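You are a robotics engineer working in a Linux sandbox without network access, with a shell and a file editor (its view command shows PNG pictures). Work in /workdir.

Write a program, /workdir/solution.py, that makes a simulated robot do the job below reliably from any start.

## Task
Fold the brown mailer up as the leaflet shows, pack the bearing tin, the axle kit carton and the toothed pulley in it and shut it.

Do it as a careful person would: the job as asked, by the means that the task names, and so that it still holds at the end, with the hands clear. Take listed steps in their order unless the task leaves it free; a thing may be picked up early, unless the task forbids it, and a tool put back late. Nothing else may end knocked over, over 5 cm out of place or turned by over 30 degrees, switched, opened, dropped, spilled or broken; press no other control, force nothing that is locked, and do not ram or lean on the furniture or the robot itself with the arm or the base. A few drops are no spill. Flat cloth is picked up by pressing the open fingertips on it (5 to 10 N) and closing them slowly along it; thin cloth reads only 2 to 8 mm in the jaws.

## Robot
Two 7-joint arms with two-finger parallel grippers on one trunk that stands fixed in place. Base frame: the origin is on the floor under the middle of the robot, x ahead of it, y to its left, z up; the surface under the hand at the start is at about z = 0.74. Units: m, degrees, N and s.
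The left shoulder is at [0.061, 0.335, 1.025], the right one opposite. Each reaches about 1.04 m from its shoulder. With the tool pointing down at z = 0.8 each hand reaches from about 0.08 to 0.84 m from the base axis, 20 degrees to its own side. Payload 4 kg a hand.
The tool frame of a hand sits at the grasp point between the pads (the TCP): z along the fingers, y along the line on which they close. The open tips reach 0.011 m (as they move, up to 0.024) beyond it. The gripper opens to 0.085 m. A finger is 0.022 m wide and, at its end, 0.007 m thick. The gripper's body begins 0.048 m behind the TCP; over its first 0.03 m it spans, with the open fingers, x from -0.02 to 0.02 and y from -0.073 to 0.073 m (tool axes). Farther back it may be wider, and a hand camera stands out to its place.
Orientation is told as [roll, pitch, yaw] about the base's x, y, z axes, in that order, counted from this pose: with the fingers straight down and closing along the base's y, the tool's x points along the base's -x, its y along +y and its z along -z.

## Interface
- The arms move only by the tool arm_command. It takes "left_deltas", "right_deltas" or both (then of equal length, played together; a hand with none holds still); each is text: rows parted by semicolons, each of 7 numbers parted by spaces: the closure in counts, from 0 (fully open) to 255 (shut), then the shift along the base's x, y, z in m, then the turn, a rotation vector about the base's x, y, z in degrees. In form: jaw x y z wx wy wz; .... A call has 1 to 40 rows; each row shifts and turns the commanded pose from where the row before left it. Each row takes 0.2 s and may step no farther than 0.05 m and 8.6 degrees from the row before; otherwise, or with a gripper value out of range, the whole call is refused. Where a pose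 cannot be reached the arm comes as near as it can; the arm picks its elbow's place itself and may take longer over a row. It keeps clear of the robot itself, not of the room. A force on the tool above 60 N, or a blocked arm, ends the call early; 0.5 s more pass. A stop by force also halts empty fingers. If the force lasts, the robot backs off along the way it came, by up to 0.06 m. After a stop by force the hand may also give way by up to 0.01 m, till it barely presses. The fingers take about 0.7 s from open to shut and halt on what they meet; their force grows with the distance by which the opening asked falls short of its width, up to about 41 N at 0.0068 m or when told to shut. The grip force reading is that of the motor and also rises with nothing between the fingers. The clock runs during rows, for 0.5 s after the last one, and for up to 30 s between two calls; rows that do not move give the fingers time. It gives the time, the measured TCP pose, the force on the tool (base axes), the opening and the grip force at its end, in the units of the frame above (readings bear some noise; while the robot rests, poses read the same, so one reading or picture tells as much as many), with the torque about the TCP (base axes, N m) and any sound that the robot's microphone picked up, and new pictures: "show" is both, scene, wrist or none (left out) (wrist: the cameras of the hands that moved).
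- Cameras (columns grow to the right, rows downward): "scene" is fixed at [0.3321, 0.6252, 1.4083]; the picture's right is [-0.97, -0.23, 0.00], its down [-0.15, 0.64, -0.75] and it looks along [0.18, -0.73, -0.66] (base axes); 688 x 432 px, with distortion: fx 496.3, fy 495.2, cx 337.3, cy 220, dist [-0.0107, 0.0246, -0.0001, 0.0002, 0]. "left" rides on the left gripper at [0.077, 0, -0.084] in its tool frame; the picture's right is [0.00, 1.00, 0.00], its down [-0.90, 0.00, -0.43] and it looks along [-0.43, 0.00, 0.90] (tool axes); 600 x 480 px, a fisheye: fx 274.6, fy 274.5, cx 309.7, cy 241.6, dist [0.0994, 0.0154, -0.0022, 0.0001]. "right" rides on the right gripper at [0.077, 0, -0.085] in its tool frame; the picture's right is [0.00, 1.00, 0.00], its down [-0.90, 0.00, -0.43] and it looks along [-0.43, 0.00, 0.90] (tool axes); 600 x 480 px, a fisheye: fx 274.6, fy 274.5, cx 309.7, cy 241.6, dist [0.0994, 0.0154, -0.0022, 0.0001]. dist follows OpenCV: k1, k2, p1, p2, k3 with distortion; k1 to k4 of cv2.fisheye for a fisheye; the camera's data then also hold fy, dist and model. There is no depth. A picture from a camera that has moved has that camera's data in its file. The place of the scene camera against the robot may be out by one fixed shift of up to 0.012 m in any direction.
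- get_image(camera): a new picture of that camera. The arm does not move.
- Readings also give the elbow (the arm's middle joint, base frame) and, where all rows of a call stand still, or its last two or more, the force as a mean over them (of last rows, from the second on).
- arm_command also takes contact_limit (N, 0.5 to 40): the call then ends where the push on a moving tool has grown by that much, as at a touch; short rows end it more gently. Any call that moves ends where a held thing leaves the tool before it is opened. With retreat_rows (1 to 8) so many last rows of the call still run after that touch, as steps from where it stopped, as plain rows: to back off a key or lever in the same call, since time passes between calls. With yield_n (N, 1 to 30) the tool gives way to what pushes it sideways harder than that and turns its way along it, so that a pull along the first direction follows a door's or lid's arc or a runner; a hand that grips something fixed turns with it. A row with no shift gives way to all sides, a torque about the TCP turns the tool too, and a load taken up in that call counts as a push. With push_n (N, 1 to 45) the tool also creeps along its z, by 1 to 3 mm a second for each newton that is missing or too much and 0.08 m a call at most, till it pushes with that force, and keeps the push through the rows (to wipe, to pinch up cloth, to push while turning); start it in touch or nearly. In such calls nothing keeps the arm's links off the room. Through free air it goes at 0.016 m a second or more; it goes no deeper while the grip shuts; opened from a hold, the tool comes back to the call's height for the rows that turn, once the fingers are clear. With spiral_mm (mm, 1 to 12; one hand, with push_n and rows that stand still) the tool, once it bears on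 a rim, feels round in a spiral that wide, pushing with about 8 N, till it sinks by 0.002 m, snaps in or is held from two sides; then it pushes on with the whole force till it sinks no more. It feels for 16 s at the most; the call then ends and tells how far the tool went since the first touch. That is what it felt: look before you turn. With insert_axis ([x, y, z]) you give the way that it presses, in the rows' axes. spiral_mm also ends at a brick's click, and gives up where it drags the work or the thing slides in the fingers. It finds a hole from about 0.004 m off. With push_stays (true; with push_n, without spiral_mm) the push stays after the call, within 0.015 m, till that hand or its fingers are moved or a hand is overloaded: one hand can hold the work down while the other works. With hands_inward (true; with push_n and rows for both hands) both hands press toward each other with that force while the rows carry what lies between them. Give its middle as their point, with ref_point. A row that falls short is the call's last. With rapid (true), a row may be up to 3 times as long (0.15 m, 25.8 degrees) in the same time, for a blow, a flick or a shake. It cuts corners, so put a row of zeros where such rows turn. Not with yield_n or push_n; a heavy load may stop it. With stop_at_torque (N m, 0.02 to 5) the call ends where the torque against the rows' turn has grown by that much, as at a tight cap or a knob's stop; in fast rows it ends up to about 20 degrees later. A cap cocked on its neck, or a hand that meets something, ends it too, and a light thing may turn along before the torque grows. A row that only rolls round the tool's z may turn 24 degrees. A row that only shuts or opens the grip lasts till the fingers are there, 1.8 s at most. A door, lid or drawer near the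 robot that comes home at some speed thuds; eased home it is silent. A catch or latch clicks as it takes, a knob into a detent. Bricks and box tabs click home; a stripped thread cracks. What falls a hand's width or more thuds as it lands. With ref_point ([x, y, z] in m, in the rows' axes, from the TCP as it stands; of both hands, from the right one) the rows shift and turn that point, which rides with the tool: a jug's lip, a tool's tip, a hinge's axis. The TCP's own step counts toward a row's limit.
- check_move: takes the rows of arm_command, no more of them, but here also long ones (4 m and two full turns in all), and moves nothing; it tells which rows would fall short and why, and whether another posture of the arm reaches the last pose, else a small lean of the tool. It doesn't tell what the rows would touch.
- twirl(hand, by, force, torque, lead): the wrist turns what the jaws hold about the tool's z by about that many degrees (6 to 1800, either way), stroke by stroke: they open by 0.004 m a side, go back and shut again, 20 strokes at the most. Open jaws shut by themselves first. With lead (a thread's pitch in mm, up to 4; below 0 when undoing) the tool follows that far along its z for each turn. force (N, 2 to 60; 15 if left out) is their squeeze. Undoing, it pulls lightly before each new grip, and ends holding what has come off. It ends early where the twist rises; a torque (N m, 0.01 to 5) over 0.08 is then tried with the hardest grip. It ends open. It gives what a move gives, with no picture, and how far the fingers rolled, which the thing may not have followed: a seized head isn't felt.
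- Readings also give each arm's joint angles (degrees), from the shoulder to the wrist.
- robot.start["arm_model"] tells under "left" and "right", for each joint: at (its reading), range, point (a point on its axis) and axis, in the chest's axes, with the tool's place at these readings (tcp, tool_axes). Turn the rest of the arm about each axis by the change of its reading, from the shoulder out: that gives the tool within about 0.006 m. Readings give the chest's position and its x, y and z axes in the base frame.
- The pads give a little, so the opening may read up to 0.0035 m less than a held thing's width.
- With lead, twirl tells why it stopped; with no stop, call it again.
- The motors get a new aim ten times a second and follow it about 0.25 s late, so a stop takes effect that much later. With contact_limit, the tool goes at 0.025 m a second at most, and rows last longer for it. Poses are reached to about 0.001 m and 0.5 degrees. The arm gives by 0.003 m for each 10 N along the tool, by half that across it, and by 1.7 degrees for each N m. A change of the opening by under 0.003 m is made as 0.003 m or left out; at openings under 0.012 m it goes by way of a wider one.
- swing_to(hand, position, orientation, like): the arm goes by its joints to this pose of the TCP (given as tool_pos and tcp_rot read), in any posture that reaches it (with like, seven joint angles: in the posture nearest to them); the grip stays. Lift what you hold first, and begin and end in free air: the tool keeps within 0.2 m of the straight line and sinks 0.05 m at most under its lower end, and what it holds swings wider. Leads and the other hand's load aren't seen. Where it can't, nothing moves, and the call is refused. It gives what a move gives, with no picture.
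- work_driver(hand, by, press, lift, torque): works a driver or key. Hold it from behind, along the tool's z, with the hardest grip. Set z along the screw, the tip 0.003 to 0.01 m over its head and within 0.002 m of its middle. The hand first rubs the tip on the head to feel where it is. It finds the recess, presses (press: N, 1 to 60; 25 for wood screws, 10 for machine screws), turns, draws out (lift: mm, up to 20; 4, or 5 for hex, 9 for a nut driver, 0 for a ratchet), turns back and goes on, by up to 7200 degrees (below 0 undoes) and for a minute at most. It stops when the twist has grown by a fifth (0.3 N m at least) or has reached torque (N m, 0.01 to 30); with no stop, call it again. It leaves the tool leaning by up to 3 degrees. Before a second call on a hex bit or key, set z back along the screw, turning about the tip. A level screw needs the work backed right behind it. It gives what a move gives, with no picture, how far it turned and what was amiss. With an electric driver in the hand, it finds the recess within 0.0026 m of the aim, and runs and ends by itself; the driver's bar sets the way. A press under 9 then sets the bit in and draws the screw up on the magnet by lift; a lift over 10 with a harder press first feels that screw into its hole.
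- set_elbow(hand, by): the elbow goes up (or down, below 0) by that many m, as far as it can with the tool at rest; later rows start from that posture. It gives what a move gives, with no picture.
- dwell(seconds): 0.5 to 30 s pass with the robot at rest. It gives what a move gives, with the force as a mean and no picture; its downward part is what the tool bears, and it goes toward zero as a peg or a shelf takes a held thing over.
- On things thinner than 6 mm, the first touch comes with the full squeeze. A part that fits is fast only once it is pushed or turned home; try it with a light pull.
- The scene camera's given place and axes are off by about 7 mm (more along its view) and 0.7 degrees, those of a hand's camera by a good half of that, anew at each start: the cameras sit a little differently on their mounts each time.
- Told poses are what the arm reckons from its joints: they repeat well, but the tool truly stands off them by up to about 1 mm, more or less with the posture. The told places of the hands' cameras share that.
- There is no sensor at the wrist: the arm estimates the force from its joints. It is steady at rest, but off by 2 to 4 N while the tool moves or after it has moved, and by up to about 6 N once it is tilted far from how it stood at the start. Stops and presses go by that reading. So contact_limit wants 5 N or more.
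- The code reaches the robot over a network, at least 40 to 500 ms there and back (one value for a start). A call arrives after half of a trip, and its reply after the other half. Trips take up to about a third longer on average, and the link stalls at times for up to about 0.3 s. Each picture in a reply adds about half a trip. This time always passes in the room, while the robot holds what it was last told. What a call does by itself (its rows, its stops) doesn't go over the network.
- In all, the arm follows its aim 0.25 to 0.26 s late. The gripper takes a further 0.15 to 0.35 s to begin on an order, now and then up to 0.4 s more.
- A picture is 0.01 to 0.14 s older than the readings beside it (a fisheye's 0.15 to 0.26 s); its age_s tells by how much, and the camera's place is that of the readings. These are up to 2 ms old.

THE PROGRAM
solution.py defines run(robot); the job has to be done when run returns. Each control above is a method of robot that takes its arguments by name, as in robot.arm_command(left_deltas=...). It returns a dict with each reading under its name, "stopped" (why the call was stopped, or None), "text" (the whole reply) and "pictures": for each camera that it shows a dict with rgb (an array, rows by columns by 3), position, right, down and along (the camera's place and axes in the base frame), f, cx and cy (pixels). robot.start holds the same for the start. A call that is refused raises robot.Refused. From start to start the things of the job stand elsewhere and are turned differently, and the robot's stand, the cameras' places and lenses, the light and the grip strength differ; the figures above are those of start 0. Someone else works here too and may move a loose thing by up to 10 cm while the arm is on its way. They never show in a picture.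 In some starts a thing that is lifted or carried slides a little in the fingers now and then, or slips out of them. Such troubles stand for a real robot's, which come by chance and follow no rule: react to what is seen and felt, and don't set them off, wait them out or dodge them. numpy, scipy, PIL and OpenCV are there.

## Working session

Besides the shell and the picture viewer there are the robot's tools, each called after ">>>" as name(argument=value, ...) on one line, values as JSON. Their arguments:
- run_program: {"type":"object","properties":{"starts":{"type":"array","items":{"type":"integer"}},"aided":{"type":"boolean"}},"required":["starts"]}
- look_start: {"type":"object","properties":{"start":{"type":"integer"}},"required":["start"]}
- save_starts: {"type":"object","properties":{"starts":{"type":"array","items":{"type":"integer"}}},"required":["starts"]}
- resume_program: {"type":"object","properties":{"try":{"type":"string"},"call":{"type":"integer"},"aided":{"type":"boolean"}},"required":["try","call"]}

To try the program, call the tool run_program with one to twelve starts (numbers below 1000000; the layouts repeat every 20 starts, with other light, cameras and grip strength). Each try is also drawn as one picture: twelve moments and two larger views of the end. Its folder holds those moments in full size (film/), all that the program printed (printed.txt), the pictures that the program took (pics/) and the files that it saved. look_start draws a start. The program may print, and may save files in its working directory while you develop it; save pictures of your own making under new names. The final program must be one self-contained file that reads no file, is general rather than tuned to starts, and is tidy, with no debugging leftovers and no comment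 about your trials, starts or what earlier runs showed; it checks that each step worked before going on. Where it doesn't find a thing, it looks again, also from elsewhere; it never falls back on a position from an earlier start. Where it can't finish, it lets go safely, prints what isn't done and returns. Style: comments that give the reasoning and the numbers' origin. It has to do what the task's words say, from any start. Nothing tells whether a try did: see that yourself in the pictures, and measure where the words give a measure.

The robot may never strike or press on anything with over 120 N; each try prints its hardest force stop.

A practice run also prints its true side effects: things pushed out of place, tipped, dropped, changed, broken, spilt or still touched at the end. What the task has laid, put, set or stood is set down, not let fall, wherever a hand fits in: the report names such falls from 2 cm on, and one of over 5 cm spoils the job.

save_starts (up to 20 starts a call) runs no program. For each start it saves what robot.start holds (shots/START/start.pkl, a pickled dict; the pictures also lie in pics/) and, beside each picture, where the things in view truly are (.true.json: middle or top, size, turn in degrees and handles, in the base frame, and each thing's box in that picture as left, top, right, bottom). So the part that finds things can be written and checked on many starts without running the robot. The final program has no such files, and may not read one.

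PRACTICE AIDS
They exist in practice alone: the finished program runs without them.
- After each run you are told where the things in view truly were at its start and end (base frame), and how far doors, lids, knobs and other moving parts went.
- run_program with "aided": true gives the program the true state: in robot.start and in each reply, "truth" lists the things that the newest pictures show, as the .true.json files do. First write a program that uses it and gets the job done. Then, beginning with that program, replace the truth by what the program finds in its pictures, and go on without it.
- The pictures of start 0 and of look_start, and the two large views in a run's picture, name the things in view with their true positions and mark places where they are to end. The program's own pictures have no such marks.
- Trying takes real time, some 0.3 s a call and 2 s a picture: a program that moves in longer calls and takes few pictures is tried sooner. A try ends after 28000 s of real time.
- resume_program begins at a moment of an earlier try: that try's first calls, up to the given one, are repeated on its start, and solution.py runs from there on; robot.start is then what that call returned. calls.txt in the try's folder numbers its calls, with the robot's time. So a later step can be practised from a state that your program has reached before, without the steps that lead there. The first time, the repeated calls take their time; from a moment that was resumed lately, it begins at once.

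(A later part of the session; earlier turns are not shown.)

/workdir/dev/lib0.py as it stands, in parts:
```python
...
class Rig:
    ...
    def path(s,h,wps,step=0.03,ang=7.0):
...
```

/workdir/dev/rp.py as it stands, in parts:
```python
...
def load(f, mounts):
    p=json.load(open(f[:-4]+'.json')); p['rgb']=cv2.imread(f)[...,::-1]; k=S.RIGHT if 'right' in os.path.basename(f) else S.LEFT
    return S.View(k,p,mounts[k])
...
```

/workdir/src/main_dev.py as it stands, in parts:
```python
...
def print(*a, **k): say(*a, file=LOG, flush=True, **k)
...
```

```bash
cd /workdir; ls shots | tr '\n' ' '; ls runs | sed 's/.*start//' | sort -nu | tr '\n' ' '; cat /tmp/replay.out; cat > /tmp/c2.py <<'P'
import sys; sys.path.insert(0,'/workdir/dev')
from rp import *
for run in sys.argv[1:]:
  for h in ('left','right'):
    r=[]
    for f in sorted(glob.glob(run+'/pics/*%s.png'%h))[1::3]:
        v=load(f,{1:np.zeros(6),-1:np.zeros(6)}); im=cv2.imread(f)
        rgb=cv2.GaussianBlur(np.float32(im[...,::-1]),(0,0),.7)+4; red,blue,light=np.log(rgb[...,0]/rgb[...,1]),np.log(rgb[...,2]/rgb[...,1]),rgb.mean(2)
        r.append('%.0f,%.0f,%.0f'%(100*(red-v.red).mean(),100*(blue-v.blue).mean(),(light/v.light).mean()))
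    print(run[-7:],h,*r)
P
OMP_NUM_THREADS=1 python3 /tmp/c2.py runs/051_start88 runs/051_start91 runs/050_start83
```

```text
0 1 10 1000 1001 1002 1003 1004 1005 1006 1007 1008 1009 1010 1011 1012 1013 1014 1015 1016 1017 1018 1019 11 12 13 14 15 16 17 18 19 2 3 4 5 6 7 8 9 1 3 4 8 10 18 19 20 21 22 23 24 25 26 27 28 29 30 31 40 41 42 43 44 45 46 47 48 49 50 51 52 53 54 55 56 57 58 59 60 61 62 63 64 65 66 67 68 69 70 71 72 73 74 75 76 77 78 79 80 81 82 83 84 85 86 87 88 89 90 91 92 93 94 95 runs/051_start84 57 The mailer is folded, packed and shut.
runs/051_start85 57 The mailer is folded, packed and shut.
runs/051_start86 57 The mailer is folded, packed and shut.
runs/051_start87 59 The mailer is folded, packed and shut.
runs/051_start89 59 The mailer is folded, packed and shut.
runs/051_start90 57 The mailer is folded, packed and shut.
runs/051_start93 57 The mailer is folded, packed and shut.
runs/051_start94 58 The mailer is folded, packed and shut.
runs/051_start95 57 The mailer is folded, packed and shut.
runs/050_start72 57 The mailer is folded, packed and shut.
start88 left 1,-2,220 0,-2,214 1,-2,188 1,-2,206 1,-2,192 1,-2,185 1,-2,186 0,-2,198 0,-2,201 1,-2,174 1,-2,178 1,-2,191 1,-2,184 1,-2,211 0,-2,200 1,-2,197 1,-2,193 1,-2,202 1,-2,194 1,-2,208 1,-2,196 1,-2,224
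start88 right 2,-3,175 2,-3,150 2,-3,172 2,-3,164 2,-3,174 2,-3,173 2,-3,166 2,-3,169 2,-3,179 2,-3,178 2,-3,193 2,-3,171 2,-3,171 2,-3,179 2,-3,204 2,-3,163 2,-3,175 2,-3,183 2,-3,178 2,-3,182 2,-3,194
start91 left -1,1,181 -1,1,177 -0,1,183 -1,1,178 -1,1,171 2,-1,149 -0,1,179 -0,1,185 -0,1,176 -0,1,173 -0,1,166 -1,1,172 -1,1,170 -1,1,188 -0,1,183 -1,1,182 -0,1,188 -1,1,174 -0,1,192 -0,1,191 -0,1,192 -1,1,176 -0,1,195
start91 right -0,-1,169 -1,-1,172 0,-2,161 -0,-2,165 -0,-2,162 -0,-2,155 0,-2,169 -0,-2,168 -0,-2,168 -0,-2,160 -0,-2,164 -0,-2,166 -0,-2,161 -0,-2,163 -0,-2,175 -0,-2,178 -0,-2,165 -0,-2,172 -0,-2,169 -0,-2,170 -0,-2,171
start83 left -3,1,148 -3,0,152 -2,1,153 -2,1,144 -2,0,155 -2,0,136 -2,0,147 -2,1,159 -3,1,154 -2,0,141 -2,0,137 -2,0,151 -2,0,145 -3,1,151 -2,0,154 -2,0,147 -2,0,152 -2,0,165 -2,0,146 -2,0,140 -2,1,149
start83 right -6,2,147 -6,3,132 -6,3,156 -6,3,131 -6,3,152 -6,3,144 -6,2,160 -6,2,145 -6,2,152 -6,2,152 -6,3,137 -6,2,160 -6,2,147 -6,2,135 -6,2,154 -6,3,158 -6,3,150 -6,2,156 -6,2,152 -6,2,154 -6,2,152 -6,2,156 -6,2,167
```

```bash
cd /workdir; cat /tmp/replay.out | tail -50; wc -l src/p*.py; pgrep -af replay
```

```text
runs/051_start84 57 The mailer is folded, packed and shut.
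runs/051_start85 57 The mailer is folded, packed and shut.
runs/051_start86 57 The mailer is folded, packed and shut.
runs/051_start87 59 The mailer is folded, packed and shut.
runs/051_start89 59 The mailer is folded, packed and shut.
runs/051_start90 57 The mailer is folded, packed and shut.
runs/051_start93 57 The mailer is folded, packed and shut.
runs/051_start94 58 The mailer is folded, packed and shut.
runs/051_start95 57 The mailer is folded, packed and shut.
runs/050_start72 57 The mailer is folded, packed and shut.
  184 src/p1_shape.py
  168 src/p2_arms.py
  375 src/p3_eyes.py
  191 src/p4_moves.py
  855 src/p5_job.py
   16 src/p6_run.py
 1789 total
```

```bash
cd /workdir; cat src/p3_eyes.py
```

```text
# ---------------------------------------------------------------- the pictures

MATCH = 0.15  # a right fit leaves under a tenth of the card unexplained, a wrong one a third
PIXEL = 1 / 275  # about what one pixel of a hand's camera spans, in radians


def square(n):
    return np.ones((n, n), np.uint8)


def grown(mask, n):
    return cv2.dilate(np.uint8(mask), square(n)) > 0


def opened(mask, n):
    return cv2.morphologyEx(np.uint8(mask), cv2.MORPH_OPEN, square(n)) > 0


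def blobs(mask, least):
    """The connected parts of a mask that have at least that many pixels, the largest first."""
    _, labels, stats, _ = cv2.connectedComponentsWithStats(np.uint8(mask))
    areas = stats[1:, cv2.CC_STAT_AREA]
    return [labels == i + 1 for i in np.argsort(-areas) if areas[i] >= least]


def thinned(rows, most):
    return rows[np.linspace(0, len(rows) - 1, most).astype(int)] if len(rows) > most else rows


class View:
    """A picture from a hand's fisheye camera, its pixels sorted by colour.

    Colours are log ratios of red and blue to green, counted from the table's own, which takes out
    the light and the camera's cast. Card is warmer than the table by about 0.8 (red minus blue).
    """

    def __init__(self, hand, picture, error):
        self.hand, self.lens = hand, picture
        self.told_at = 1000 * np.array(picture['position'])
        self.told_R = np.stack([picture[axis] for axis in ('right', 'down', 'along')], 1)
        self.mount(error)
        rgb = cv2.GaussianBlur(np.float32(picture['rgb']), (0, 0), 0.7) + 4
        self.pixels = np.moveaxis(np.indices(rgb.shape[:2])[::-1], 0, -1)
        red, blue, light = np.log(rgb[..., 0] / rgb[..., 1]), np.log(rgb[..., 2] / rgb[..., 1]), rgb.mean(2)
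        x, y = np.moveaxis(self.on_plane(self.pixels)[..., :2], -1, 0)
        # The table's colour is taken from the nearly grey pixels in front of the robot.
        ahead = (abs(x - 500) < 150) & (abs(y) < 600)
        grey = ahead & (abs(red - blue + 0.1) < 0.3) & (abs(red + blue) < 0.3) & (light > 70)
        if grey.sum() < 500:
            grey = light >= np.median(light)
        self.red, self.blue = red - np.median(red[grey]), blue - np.median(blue[grey])
        self.light = light / np.median(light[grey])
        self.warmth, self.chroma = self.red - self.blue, np.hypot(self.red, self.blue)
        self.hue = np.degrees(np.arctan2(self.blue, self.red))
        self.glare = (rgb.min(2) > 225) & (self.light > 1.3)  # a camera's white may clip as low as 230
        self.card = (self.warmth > 0.45) & (abs(self.hue + 50) < 18) & (self.light > 0.12)
        self.table = opened((self.chroma < 0.16) & (self.light > 0.5), 3)

    def mount(self, error):
        """Moves the camera from its told place: a shift and a turn along its own axes."""
        self.at = self.told_at + self.told_R @ error[:3]
        self.R = self.told_R @ Rotation.from_rotvec(np.radians(error[3:])).as_matrix()

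    def bent(self, angle):
        return angle * np.polyval([*self.lens['dist'][::-1], 1], angle ** 2)

    def project(self, points):
        x, y, z = np.moveaxis((points - self.at) @ self.R, -1, 0)
        aside = np.hypot(x, y) + 1e-9
        scale = self.bent(np.minimum(np.arctan2(aside, z), 1.5)) / aside
        lens = self.lens
        return np.stack([lens['f'] * x * scale + lens['cx'], lens['fy'] * y * scale + lens['cy']], -1)

    def rays(self, pixels):
        """Unit vectors in the camera's axes."""
        x, y = (pixels[..., 0] - self.lens['cx']) / self.lens['f'], (pixels[..., 1] - self.lens['cy']) / self.lens['fy']
        aside, angles = np.hypot(x, y) + 1e-9, np.linspace(0, 1.5, 300)
        angle = np.interp(aside, self.bent(angles), angles)
        return np.stack([x / aside * np.sin(angle), y / aside * np.sin(angle), np.cos(angle)], -1)

    def on_plane(self, pixels, height=0.0):
        """Where these pixels' rays come down to that height over the table; far off if they never do."""
        rays = self.rays(pixels) @ self.R.T
        return self.at + rays * (TABLE + height - self.at[2]) / np.minimum(rays[..., 2:], -1e-3)

    def sample(self, image, points):
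        """The image's values where these points show, and 0 outside the picture."""
        column, row = np.moveaxis(np.round(self.project(points)).astype(int), -1, 0)
        inside = (column >= 0) & (column < image.shape[1]) & (row >= 0) & (row < image.shape[0])
        return np.where(inside, image[row * inside, column * inside], 0)

    def trace(self, near, far):
        """Finds card against the table between these x; beyond, the floor and the leaflet's drawings are brown too."""
        x, y = np.moveaxis(self.on_plane(self.pixels)[..., :2], -1, 0)
        zone = (x > near) & (x < far) & (abs(y) < 560)
        card = opened(self.card & zone, 3)
        table = sum(blobs(self.table & zone, 600), np.zeros_like(zone))  # but not what shows through the slots
        self.verdict = card.astype(np.int8) - table
        probes = self.pixels[::8, ::8][self.verdict[::8, ::8] != 0]
        self.probes, self.probe_is_card = self.rays(probes), card[probes[:, 1], probes[:, 0]]
        level, between = self.warmth - 0.36, grown(card, 7) & grown(table, 7) & zone
        outline = []
        for step in ((0, 1), (1, 0)):
            beside = np.roll(level, (-step[1], -step[0]), (0, 1))
            crossing = between & (level * beside < 0)
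            outline.append(self.pixels[crossing] + np.outer(level[crossing] / (level - beside)[crossing], step))
        self.outline = self.rays(thinned(np.vstack(outline), 700))
        return self


# ---------------------------------------------------------------- matching the mailer to pictures

def slab(outline):
    return np.array([(u, v, w) for w in (0, CARD) for u, v in outline], float)


SLABS = {name: slab(panel.outline) for name, panel in PANELS.items()}
FIRST_CORNER = np.cumsum([0] + [len(corners) for corners in SLABS.values()])


def corners_at(angles):
    """The corners of all panels in one array, in the mailer's frame."""
    return np.vstack([SLABS[name] @ R.T + t for name in PANELS for R, t in [placing(name, angles)]])


def normals(a, b):
    n = np.cross(a, b)
    return n / np.linalg.norm(n, axis=-1, keepdims=True)


def nearest_edges(view, corners, rays):
    """How many pixels each ray passes outside the mailer's silhouette, and the two corners of the edge it is nearest.

    Each panel is convex, so it shows as a convex cone; the mailer is the union of those cones.
    """
    seen = (corners - view.at) @ view.R
    distance, edges = np.full(len(rays), np.inf), np.zeros((len(rays), 2), int)
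    for first, last in zip(FIRST_CORNER, FIRST_CORNER[1:]):
        own = seen[first:last]
        flat = own @ axes(-own.mean(0), np.array([0.6, 0.8, 1e-3]))
        ring = first + cv2.convexHull(np.float32(flat[:, :2] / np.maximum(flat[:, 2:], 1)), returnPoints=False).ravel()
        pairs = np.stack([np.roll(ring, -1), ring], 1)
        outside = rays @ normals(seen[pairs[:, 0]], seen[pairs[:, 1]]).T / PIXEL
        nearer = outside.max(1) < distance
        distance[nearer], edges[nearer] = outside.max(1)[nearer], pairs[outside.argmax(1)[nearer]]
    return distance, edges


def mismatch(views, corners):
    """The area in which pictures and model disagree about what is card, as a part of the card's area."""
    wrong = 0
    for view in views:
        distance, _ = nearest_edges(view, corners, view.probes)
        wrong += np.sum(np.where(view.probe_is_card, distance, -distance) > 2)
    return wrong / max(1, sum(view.probe_is_card.sum() for view in views))


def fit_outline(views, model, guess, spread):
    """The parameters for which model(parameters), the mailer's corners, best follows the traced outlines.

    Gauss-Newton with weights that shut out points ever nearer the silhouette, so that a hand in
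    the way does no harm. `spread` tells how far each parameter may reasonably be from its guess.
    """
    def residuals(values, edges):
        corners, parts = model(values), []
        for view, pairs in zip(views, edges):
            seen = (corners - view.at) @ view.R
            # The traced outline runs 0.7 pixels inside the card's true edge.
            parts.append(np.sum(view.outline * normals(seen[pairs[:, 0]], seen[pairs[:, 1]]), 1) / PIXEL + 0.7)
        return np.concatenate(parts)

    values = np.array(guess, float)
    for reach_px in (24, 16, 12, 8, 6, 5, 4, 3, 3, 2.5, 2.5):
        corners = model(values)
        edges = [nearest_edges(view, corners, view.outline)[1] for view in views]
        off = residuals(values, edges)
        slope = np.stack([residuals(values + 0.01 * step, edges) - off for step in np.eye(len(values))], 1) / 0.01
        weight = np.maximum(0, 1 - (off / reach_px) ** 2) ** 2 / 10  # some ten neighbours err together
        prior = 1 / np.square(spread)
        values -= np.linalg.solve(slope.T * weight @ slope + np.diag(prior),
                                  slope.T * weight @ off + prior * (values - guess))
    model(values)
    return values


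def lattice(panel):
    outline = np.float32(panel.outline)
    return np.reshape([(u, v, CARD) for u in range(-220, 221, 22) for v in range(-110, 290, 22)
                       if cv2.pointPolygonTest(outline, (u, v), False) > 0], (-1, 3))


def likely_places(views, angles, xs, ys, yaws):
    """Of a grid of places, a few distinct ones at which most of the mailer would show as card."""
    spots = np.vstack([lattice(panel) @ R.T + t for name, panel in PANELS.items() for R, t in [placing(name, angles)]])
    origins = np.array([(x, y, TABLE) for x in xs for y in ys], float)
    scores = np.array([sum(view.sample(view.verdict, origins[:, None] + spots @ rot(W, yaw).T).sum(1) for view in views)
                       for yaw in yaws])
    places = []
    for turn, origin in zip(*np.unravel_index(np.argsort(-scores, axis=None)[:300], scores.shape)):
        place = Frame(*origins[origin, :2], yaws[turn])
        if all(place.apart(other) > 50 for other in places):
            places.append(place)
    return places[:4]


# ---------------------------------------------------------------- the things to pack in pictures

def coloured_blobs(view, item):
    """The pixels of each patch in the thing's colour. Glare may turn much of the carton pale or white."""
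    tint = (abs(wrap(view.hue - item.hue)) < 20) & (view.light > 0.15)
    strong = opened(tint & (view.chroma > (0.18 if item.is_round else 0.5)), 2)
    if strong.sum() < 25:
        return []
    patch = tint & (view.chroma > 0.45 * np.median(view.chroma[strong]))  # about halfway across a blurred edge
    if not item.is_round:
        patch |= opened(tint & (view.chroma > 0.12) & (view.light > 1.1) | view.glare, 3)
    joined = cv2.morphologyEx(np.uint8(opened(patch, 2)), cv2.MORPH_CLOSE, square(7))
    return [view.pixels[blob] for blob in blobs(joined, 80) if np.sum(blob & strong) > 25]


def sighting(view, item):
    """Where the thing lies on the table if this picture shows all of its top, else None.

    Its shaded sides may or may not pass for its colour, so it is placed by the edges of its top
    that face away from the camera. Glare may cut its patch in two.
    """
    patches = coloured_blobs(view, item)
    for pixels in patches + [np.vstack(pair) for pair in itertools.combinations(patches[:3], 2)]:
        points = view.on_plane(pixels, item.height)
        (x, y), size, yaw = cv2.minAreaRect(np.float32(points[:, :2]))
        away = np.array([x, y, TABLE]) - view.at
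        yaw = np.degrees(np.arctan2(away[1], away[0])) if item.is_round else yaw + 90 * (size[0] < size[1])
        frame = Frame(x, y, yaw)
        local, slant = frame.to_local(points)[:, :2], (away @ frame.R)[:2] / -away[2]
        half, allowed = np.array([item.length, item.width]) / 2, 3 + 2 * PIXEL * norm(away)
        extra = local.max(0) - local.min(0) - 2 * half
        whole = (pixels.min(0) > 2).all() and (pixels.max(0) < view.pixels[-1, -1] - 2).all()
        if whole and norm(slant) < 1.4 and all(extra > -allowed) and all(extra < allowed + item.height * abs(slant)):
            middle = (local.max(0) + local.min(0) + np.maximum(extra, 0) * np.clip(4 * slant, -1, 1)) / 2
            return Frame(*frame.to_base([*middle, 0])[:2], frame.yaw)
    return None


def place_inside(view, item, frame):
    """The (u, v) on the box's floor at which the thing's outline covers most of its colour and least card, else None.

    Glare and the fingers count neither way, so a part that they hide does not shift the result.
    """
    verdict = -np.int8(view.card & (view.light < 1.1))
    for pixels in coloured_blobs(view, item):
        verdict[pixels[:, 1], pixels[:, 0]] = 1
    floor = np.moveaxis(np.mgrid[-80:81, -56:57, :1], 0, -1)[:, :, 0] + (CARD + item.height) * W
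    seen = np.float32(view.sample(verdict, frame.to_base(floor)))
    u, v = np.mgrid[-46:47, -46:47]
    outlines = [np.hypot(u, v) < item.radius] if item.is_round else [
        (abs(u * cos(a) + v * sin(a)) < item.length / 2) & (abs(v * cos(a) - u * sin(a)) < item.width / 2)
        for a in range(0, 180, 6)]
    scores = np.max([cv2.filter2D(seen, -1, np.float32(outline / outline.sum()), borderType=cv2.BORDER_CONSTANT)
                     for outline in outlines], 0)
    # Even with its label and half hidden, a thing shows its colour over a fifth of its outline.
    return floor[scores > scores.max() - 0.01].mean(0)[:2] if scores.max() > 0.2 else None


class Eyes:
    """Keeps the mailer and the things to pack up to date from the hands' cameras."""

    def __init__(self, robot, box):
        self.robot, self.box = robot, box
        self.mounts = {k: np.zeros(6) for k in SIDE}
        self.table_edge = self.leaflet_x = None
        self.latest = []

    def pictures(self, hands=SIDE):
        self.latest = [View(k, self.robot.get_image(camera=SIDE[k])['pictures'][SIDE[k]], self.mounts[k])
                       for k in hands]
        return self.latest

    def find_bounds(self, views):
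        """Finds the table's front edge and the nearest point of the leaflet's foot."""
        xs, ys = np.arange(100, 900, 4.0), np.arange(-500, 501, 4.0)
        grid = np.stack([*np.meshgrid(xs, ys, indexing='ij'), np.full((len(xs), len(ys)), TABLE)], -1)
        table = sum(view.sample(view.table, grid) for view in views) > 0
        self.table_edge = xs[np.argmax(table.mean(1) > 0.5)]
        # The leaflet's white is warmer than the table by 0.16; two cameras must agree on it.
        paper = sum(view.sample((abs(view.warmth - 0.19) < 0.09) & (view.light > 1.0), grid) for view in views) > 1
        parts = blobs(opened(paper & (grid[..., 0] > self.table_edge + 350), 2), 150)
        self.leaflet_x = min([xs[-1]] + [grid[part][:, 0].min() - 8 for part in parts])

    def traced(self, views):
        return [view.trace(self.table_edge + 6, self.leaflet_x) for view in views]

    def survey(self, views):
        """Finds the flat blank anywhere on the table, and from it how the cameras sit on their mounts."""
        def model(values):
            for view in views:
                view.mount(values[3:9] if view.hand == RIGHT else values[9:])
            return Frame(*values[:3]).to_base(flat)

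        self.find_bounds(views)
        self.traced(views)
        flat = corners_at({})
        xs, ys, yaws = np.arange(self.table_edge + 60, 680, 20), np.arange(-300, 301, 20), np.arange(-180, 180, 8)
        for place in likely_places(views[-2:], {}, xs, ys, yaws):
            # The task gives the cameras' errors: some 4 mm, more along the view, and 0.4 degrees in all.
            values = fit_outline(views, model, [*place] + [0] * 12, [50, 50, 20] + [4, 4, 8, 0.3, 0.3, 0.3] * 2)
            self.fitness = [mismatch([view], model(values)) for view in views]  # DEV
            if all(mismatch([view], model(values)) < MATCH for view in views):
                self.box.frame, self.mounts = Frame(*values[:3]), {RIGHT: values[3:9], LEFT: values[9:]}
                return True
        return False

    def find_item(self, item, views):
        """Takes the thing's place from the nearest camera that shows all of it."""
        found = [(norm(frame.origin - view.at), frame) for view in views for frame in [sighting(view, item)] if frame]
        if found:
            item.frame = min(found)[1]
        return bool(found)

    def spot_item(self, item, views):
        """The middle of the largest patch in the thing's colour: rough, but it does for a thing partly hidden."""
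        patches = [(len(pixels), view.on_plane(pixels, item.height).mean(0).tolist())
                   for view in views for pixels in coloured_blobs(view, item)]
        patches = [(size, spot) for size, spot in patches
                   if self.table_edge < spot[0] < self.leaflet_x and abs(spot[1]) < 620]
        return np.array(max(patches)[1]) if patches else None

    def match(self, views, frame, creases):
        """The mailer's place and creases that best fit the pictures, from a guess of the place."""
        def corners(frame, angles):
            return frame.to_base(corners_at(angles))

        def refined(frame, angles):
            def unpacked(values):
                return Frame(*values[:3]), {**angles, **dict(zip(spread, values[3:]))}

            return unpacked(fit_outline(views, lambda values: corners(*unpacked(values)),
                                        [*frame] + [angles[name] for name in spread], [20, 20, 10, *spread.values()]))

        angles = self.box.angles
        spread = dict.fromkeys(creases, 10)
        if angles[wall(BACK)] > 30:  # the lid is up in the air, where it may have been brushed
            spread = {**dict.fromkeys(['lid', 'tuck flap', *map(wing, SIDE), *map(wall, END)], 2), **spread}
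        frame, angles = refined(frame, angles)
        for name in creases:  # a crease may be too far off for the fit to find it
            def cost(angle):
                return mismatch(views, corners(frame, {**angles, name: angle})) + abs(angle - angles[name]) / 1e4

            best = min([angles[name], *range(-20, 131, 8)], key=cost)
            if best != angles[name]:
                frame, angles = refined(frame, {**angles, name: best})
        return mismatch(views, corners(frame, angles)), frame, angles

    def choose_shape(self, views, shapes):
        """Of these sets of crease angles, takes the one that looks most like the pictures."""
        self.traced(views)
        self.box.angles.update(min(shapes, key=lambda shape: mismatch(
            views, self.box.frame.to_base(corners_at({**self.box.angles, **shape})))))

    def follow_mailer(self, views, creases):
        """Updates the mailer's place and these creases. If it isn't where it was, 15 cm around are searched."""
        self.traced(views)
        x, y, yaw = self.box.frame
        best = self.match(views, self.box.frame, creases)
        if best[0] > MATCH / 3:
            around = np.arange(-150, 151, 12)
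            for place in likely_places(views, self.box.angles, x + around, y + around, yaw + np.arange(-48, 49, 6))[:2]:
                best = min(best, self.match(views, place, creases), key=lambda found: found[0])
        self.fitness = best[0]  # DEV
        if best[0] > MATCH:
            return False
        self.box.frame = best[1]
        self.box.angles.update(best[2])
        return True
```

```bash
cd /workdir; cat src/p1_shape.py src/p2_arms.py
```

```text
"""Fold the brown mailer as its leaflet shows, pack three things in it and shut it.

Lengths are in mm and angles in degrees. The mailer's own frame has its origin under the middle of
the base panel: u runs toward the right side wall, v toward the lid and w up. A side and the hand
that works on it are both called k (+1 right, -1 left); an end is e (+1 back, -1 front).
"""
import itertools
import re
from collections import namedtuple
from functools import partial

import cv2
import numpy as np
from scipy.spatial.transform import Rotation

U, V, W = np.eye(3)
RIGHT, LEFT, BACK, FRONT = 1, -1, 1, -1
SIDE = {RIGHT: 'right', LEFT: 'left'}
END = {BACK: 'back', FRONT: 'front'}
TABLE = 740.0  # height of the table top, from the task


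class Trouble(Exception):
    """A step did not come out as it should."""


def sin(a):
    return np.sin(np.radians(a))


def cos(a):
    return np.cos(np.radians(a))


def tan(a):
    return np.tan(np.radians(a))


def norm(a):
    return float(np.linalg.norm(a))


def unit(a):
    return np.asarray(a, float) / norm(a)


def wrap(a, turn=360):
    return (a + turn / 2) % turn - turn / 2


def rot(axis, angle):
    x, y, z = unit(axis)
    K = np.array([[0, -z, y], [z, 0, -x], [-y, x, 0]])
    return np.eye(3) + sin(angle) * K + (1 - cos(angle)) * K @ K


class Frame(namedtuple('Frame', 'x y yaw')):
    """The place of something that lies on the table."""

    @property
    def R(self):
        return rot(W, self.yaw)

    @property
    def origin(self):
        return np.array([self.x, self.y, TABLE])

    def to_base(self, points):
        return np.asarray(points, float) @ self.R.T + self.origin

    def to_local(self, points):
        return (np.asarray(points, float) - self.origin) @ self.R

    def toward(self, other, part):
        return Frame(self.x + part * (other.x - self.x), self.y + part * (other.y - self.y),
                     self.yaw + part * wrap(other.yaw - self.yaw))

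    def apart(self, other, radius=200):
        """About how far a point that far from the origin moves between the two places."""
        turn = abs(np.radians(wrap(other.yaw - self.yaw)))
        return np.hypot(other.x - self.x, other.y - self.y) + radius * turn


# ---------------------------------------------------------------- the mailer

CARD = 3.0  # thickness; the creases lie in the middle of it
BACK_CREASE, LID_CREASE, TUCK_CREASE = 56.5, 125.6, 235.1  # v on the flat blank
WING_CREASE, EAR_CREASE, OUTER_CREASE, INNER_CREASE = 77.0, 85.0, 88.3, 164.0  # u
RIM = 72.0  # w of the top of the finished box

Panel = namedtuple('Panel', 'parent hinge outward outline')


def wall(e):
    return END[e] + ' wall'


def ear(k, e):
    return '%s %s ear' % (SIDE[k], END[e])


def wing(k):
    return SIDE[k] + ' lid wing'


def side_panels(k):
    return [SIDE[k] + name for name in (' outer wall', ' wall top', ' inner wall')]


def cut_blank():
    """The blank as convex panels, measured on pictures of it lying flat."""
    def band(u, v0, v1):
        return [(-u, v0), (u, v0), (u, v1), (-u, v1)]

    panels = {'base': Panel(None, None, None, band(OUTER_CREASE, -BACK_CREASE, BACK_CREASE))}
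    for e in END:
        panels[wall(e)] = Panel('base', (0, e * BACK_CREASE), e * V,
                                band(EAR_CREASE, e * BACK_CREASE, e * LID_CREASE))
    panels['lid'] = Panel(wall(BACK), (0, LID_CREASE), V, band(WING_CREASE, LID_CREASE, TUCK_CREASE))
    half = [(72.7, TUCK_CREASE)] + [(51 + 21.7 * cos(a), 276.9 + 21.7 * sin(a)) for a in (0, 30, 60, 90)]
    panels['tuck flap'] = Panel('lid', (0, TUCK_CREASE), V, half + [(-u, v) for u, v in half[::-1]])
    for k in SIDE:
        def add(name, parent, outline):
            panels[name] = Panel(parent, (k * outline[0][0], 0), k * U, [(k * u, v) for u, v in outline])

        def mirrored(half):
            return half + [(u, -v) for u, v in half[::-1]]

        for e in END:
            outline = [(EAR_CREASE, 59.5), (137.3, 59.5), (137.3, 107.7), (113, 121.6), (EAR_CREASE, 124)]
            add(ear(k, e), wall(e), [(u, e * v) for u, v in outline])
        outer, top, inner = side_panels(k)
        add(outer, 'base', mirrored([(OUTER_CREASE, 58.2), (157.3, 58.2)]))
        add(top, outer, mirrored([(157.3, 54), (INNER_CREASE, 54)]))
        add(inner, top, mirrored([(INNER_CREASE, 54), (232.3, 50.7)]))
        add(wing(k), 'lid', [(WING_CREASE, 126.7), (92, 131.4), (106, 139), (119, 151), (137, 174.5), (137, 208),
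                             (WING_CREASE, 229.5)])
    return panels


PANELS = cut_blank()


def placing(name, angles):
    """(R, t) that takes a panel from its place in the flat blank to its place at these creases."""
    panel = PANELS[name]
    if panel.parent is None:
        return np.eye(3), np.zeros(3)
    parent_R, parent_t = placing(panel.parent, angles)
    hinge = np.array([*panel.hinge, CARD / 2])
    R = rot(np.cross(panel.outward, W), angles.get(name, 0))
    return parent_R @ R, parent_R @ (hinge - R @ hinge) + parent_t


def outer_face(name, angles, u, v, off=0):
    """The point (u, v) of a panel's outer face, stood off from it, and the face's normal."""
    R, t = placing(name, angles)
    return R @ np.array([u, v, -off]) + t, -R @ W


class Mailer:
    """What is known of the mailer: where it lies and how far each crease is bent."""

    def __init__(self):
        self.frame = None
        self.angles = dict.fromkeys(PANELS, 0.0)


class Item:
    """A thing to pack. Its frame's x runs along its length; it is gripped across its width.

    The hue is its colour's direction in the plane of View's red and blue.
    """

    def __init__(self, name, length, width, hue):
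        self.name, self.length, self.width, self.hue = name, length, width, hue
        self.is_round = length == width
        self.height = 16
        self.frame = None
        self.packed = False

    @property
    def radius(self):
        return self.width / 2 if self.is_round else np.hypot(self.length, self.width) / 2


# ---------------------------------------------------------------- the arms

OPEN = 85.0
WRIST = 310.0  # from the TCP back to the wrist, from the arm's model
SHOULDER = {k: np.array([61.0, -k * 335.0, 1025.0]) for k in SIDE}
POSTURE = [-51, 53, -62, 109, 0, 41, 91]  # either arm beside the mailer, its elbow out and no joint near a stop
STRAIGHT_DOWN = np.diag([-1.0, 1.0, -1.0])  # the tool's axes at roll = pitch = yaw = 0


def reach(gap):
    """How far the fingertips stand beyond the TCP: 11 open, 24 shut, on the arc of a 57 mm link."""
    return np.sqrt(57.2 ** 2 - (gap / 2 - 4.9) ** 2) - 32.1 - 0.9 * (1 - gap / OPEN)


def axes(up, camera):
    """Tool axes with the wrist toward `up` and the camera as nearly as may be toward `camera`."""
    z = -unit(up)
    x = unit(camera - z * (z @ camera))
    return np.stack([x, np.cross(z, x), z], 1)


def heading_of(k, R):
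    """The hand's roll from 'camera toward the robot', counted the way the wrist is free to go.

    The last joint has about 45 degrees of room to the other side, hence the range -45 to 315.
    """
    x, z = R[:, 0], R[:, 2]
    x = x - x[2] * (z - W) / (z[2] - 1)  # the camera's side once the lean is taken out
    return (np.degrees(np.arctan2(k * x[1], -x[0])) + 45) % 360 - 45


def upright(k, heading):
    return rot(W, -k * heading) @ STRAIGHT_DOWN


class Pose(namedtuple('Pose', 'tip R gap step', defaults=(OPEN, 40.0))):
    """The point between the fingertips, the tool's axes, the opening, and the mm per row to get there."""

    @property
    def tcp(self):
        return self.tip - self.R[:, 2] * reach(self.gap)

    def shifted(self, by):
        return self._replace(tip=self.tip + by)

    def raised_to(self, height):
        return self.shifted(W * max(0.0, height - self.tip[2]))

    def drawn_back(self, by):
        return self.shifted(-by * self.R[:, 2])

    def slow(self, step):
        return self._replace(step=step)

    def with_gap(self, gap):
        """The hand stays where it is and only the fingers move."""
        return self._replace(tip=self.tcp + self.R[:, 2] * reach(gap), gap=gap)

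    def in_base(self, frame):
        return self._replace(tip=frame.to_base(self.tip), R=frame.R @ self.R)

    def in_frame(self, frame):
        return self._replace(tip=frame.to_local(self.tip), R=frame.R.T @ self.R)


def stretch(k, pose):
    """Distance from the shoulder to the wrist; the elbow's range allows 245 to 735."""
    return norm(pose.tcp - WRIST * pose.R[:, 2] - SHOULDER[k])


class Arms:
    """Turns poses in the base frame into rows, and keeps track of what each hand was last told."""

    def __init__(self, robot):
        self.robot = robot
        self.reading = robot.start
        self.told = {k: self.measured(k) for k in SIDE}
        self.heard = ''

    def call(self, control, **arguments):
        try:
            self.reading = getattr(self.robot, control)(**arguments)
        except self.robot.Refused as refusal:
            for k in SIDE:
                self.settle(k)
            raise Trouble('a move was refused: %s' % refusal) from refusal

    def gap(self, k):
        return 1000 * self.reading[SIDE[k] + '_finger_gap']

    def force(self, k):
        return np.array(self.reading[SIDE[k] + '_wrist_force'])

    def measured(self, k):
        gap = float(np.clip(self.gap(k), 0, OPEN))
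        R = Rotation.from_euler('xyz', self.reading[SIDE[k] + '_tcp_rot'], degrees=True).as_matrix() @ STRAIGHT_DOWN
        return Pose(1000 * np.array(self.reading[SIDE[k] + '_tool_pos']) + R[:, 2] * reach(gap), R, gap)

    def settle(self, k):
        """Take the reading for what the hand was told: right in free air, and after any stop."""
        self.told[k] = self.measured(k).with_gap(self.told[k].gap)

    def rows(self, k, poses):
        """Cuts the way through these poses into steps that a row may take."""
        rows, last = [], self.told[k]
        for pose in poses:
            a, b = heading_of(k, last.R), heading_of(k, pose.R)
            legs = [pose]
            if abs(a - b) > 150:  # the shortest turn might lead through the wrist's stop
                legs.insert(0, pose._replace(tip=(last.tip + pose.tip) / 2, R=upright(k, (a + b) / 2)))
            for leg in legs:
                turn = Rotation.from_matrix(leg.R @ last.R.T).as_rotvec()
                # A row may turn by 8.6 degrees at most.
                n = int(np.ceil(max(1, norm(leg.tcp - last.tcp) / leg.step - 1e-6, np.degrees(norm(turn)) / 8)))
                for part in np.arange(1, n + 1) / n:
                    R = Rotation.from_rotvec(turn * part).as_matrix() @ last.R
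                    tcp = last.tcp + part * (leg.tcp - last.tcp)
                    rows.append(leg._replace(tip=tcp + R[:, 2] * reach(leg.gap), R=R))
                last = leg
        return rows

    def move(self, ways, carrying=False, **options):
        """Takes each hand through its poses. Returns True if a contact_limit or the loss of a load ended the move."""
        plan = {k: self.rows(k, poses) for k, poses in ways.items()}
        length = max(map(len, plan.values()))
        for first in range(0, length, 40):
            deltas = {}
            for k, rows in plan.items():
                text = []
                for i in range(first, min(length, first + 40)):
                    pose, last = rows[min(i, len(rows) - 1)], self.told[k]
                    turn = np.degrees(Rotation.from_matrix(pose.R @ last.R.T).as_rotvec())
                    jaw = round(255 * (1 - pose.gap / (OPEN + 0.2)))
                    text.append('%d %.6f %.6f %.6f %.4f %.4f %.4f' % (jaw, *(pose.tcp - last.tcp) / 1000, *turn))
                    self.told[k] = pose
                deltas[SIDE[k] + '_deltas'] = ';'.join(text)
            self.call('arm_command', **deltas, **options)
            self.heard += ' '.join(re.findall(r'heard:(.*)', self.reading['text']))
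            why = self.reading['stopped'] or ('out of reach' if 'out of reach' in self.reading['text'] else None)
            if why:
                for k in plan:
                    self.settle(k)
                if 'left the tool' in why:
                    if carrying:
                        return True
                    # Card that springs off a finger sets this off too; callers check the opening.
                    row = first + int(re.search(r'row (\d+)', why).group(1)) - 1
                    return self.move({k: rows[min(row, len(rows) - 1):] for k, rows in plan.items()}, **options)
                if 'contact_limit' in options and 'reach' not in why:
                    return True
                raise Trouble('a move ended early: ' + why)
        return False

    def swing(self, k, pose):
        """Goes there by the joints, into the posture that all later moves are laid out for."""
        turn = Rotation.from_matrix(pose.R @ STRAIGHT_DOWN).as_euler('xyz', degrees=True)
        self.call('swing_to', hand=SIDE[k], position=(pose.tcp / 1000).tolist(), orientation=turn.tolist(),
                  like=POSTURE)
        self.settle(k)

    def wrist_flipped(self, k):
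        """A move that straightens the wrist may leave it bent the other way, with its stops elsewhere."""
        return self.reading[SIDE[k] + '_joint angles'][5] < 0

    def wait(self, seconds):
        self.call('dwell', seconds=seconds)
```

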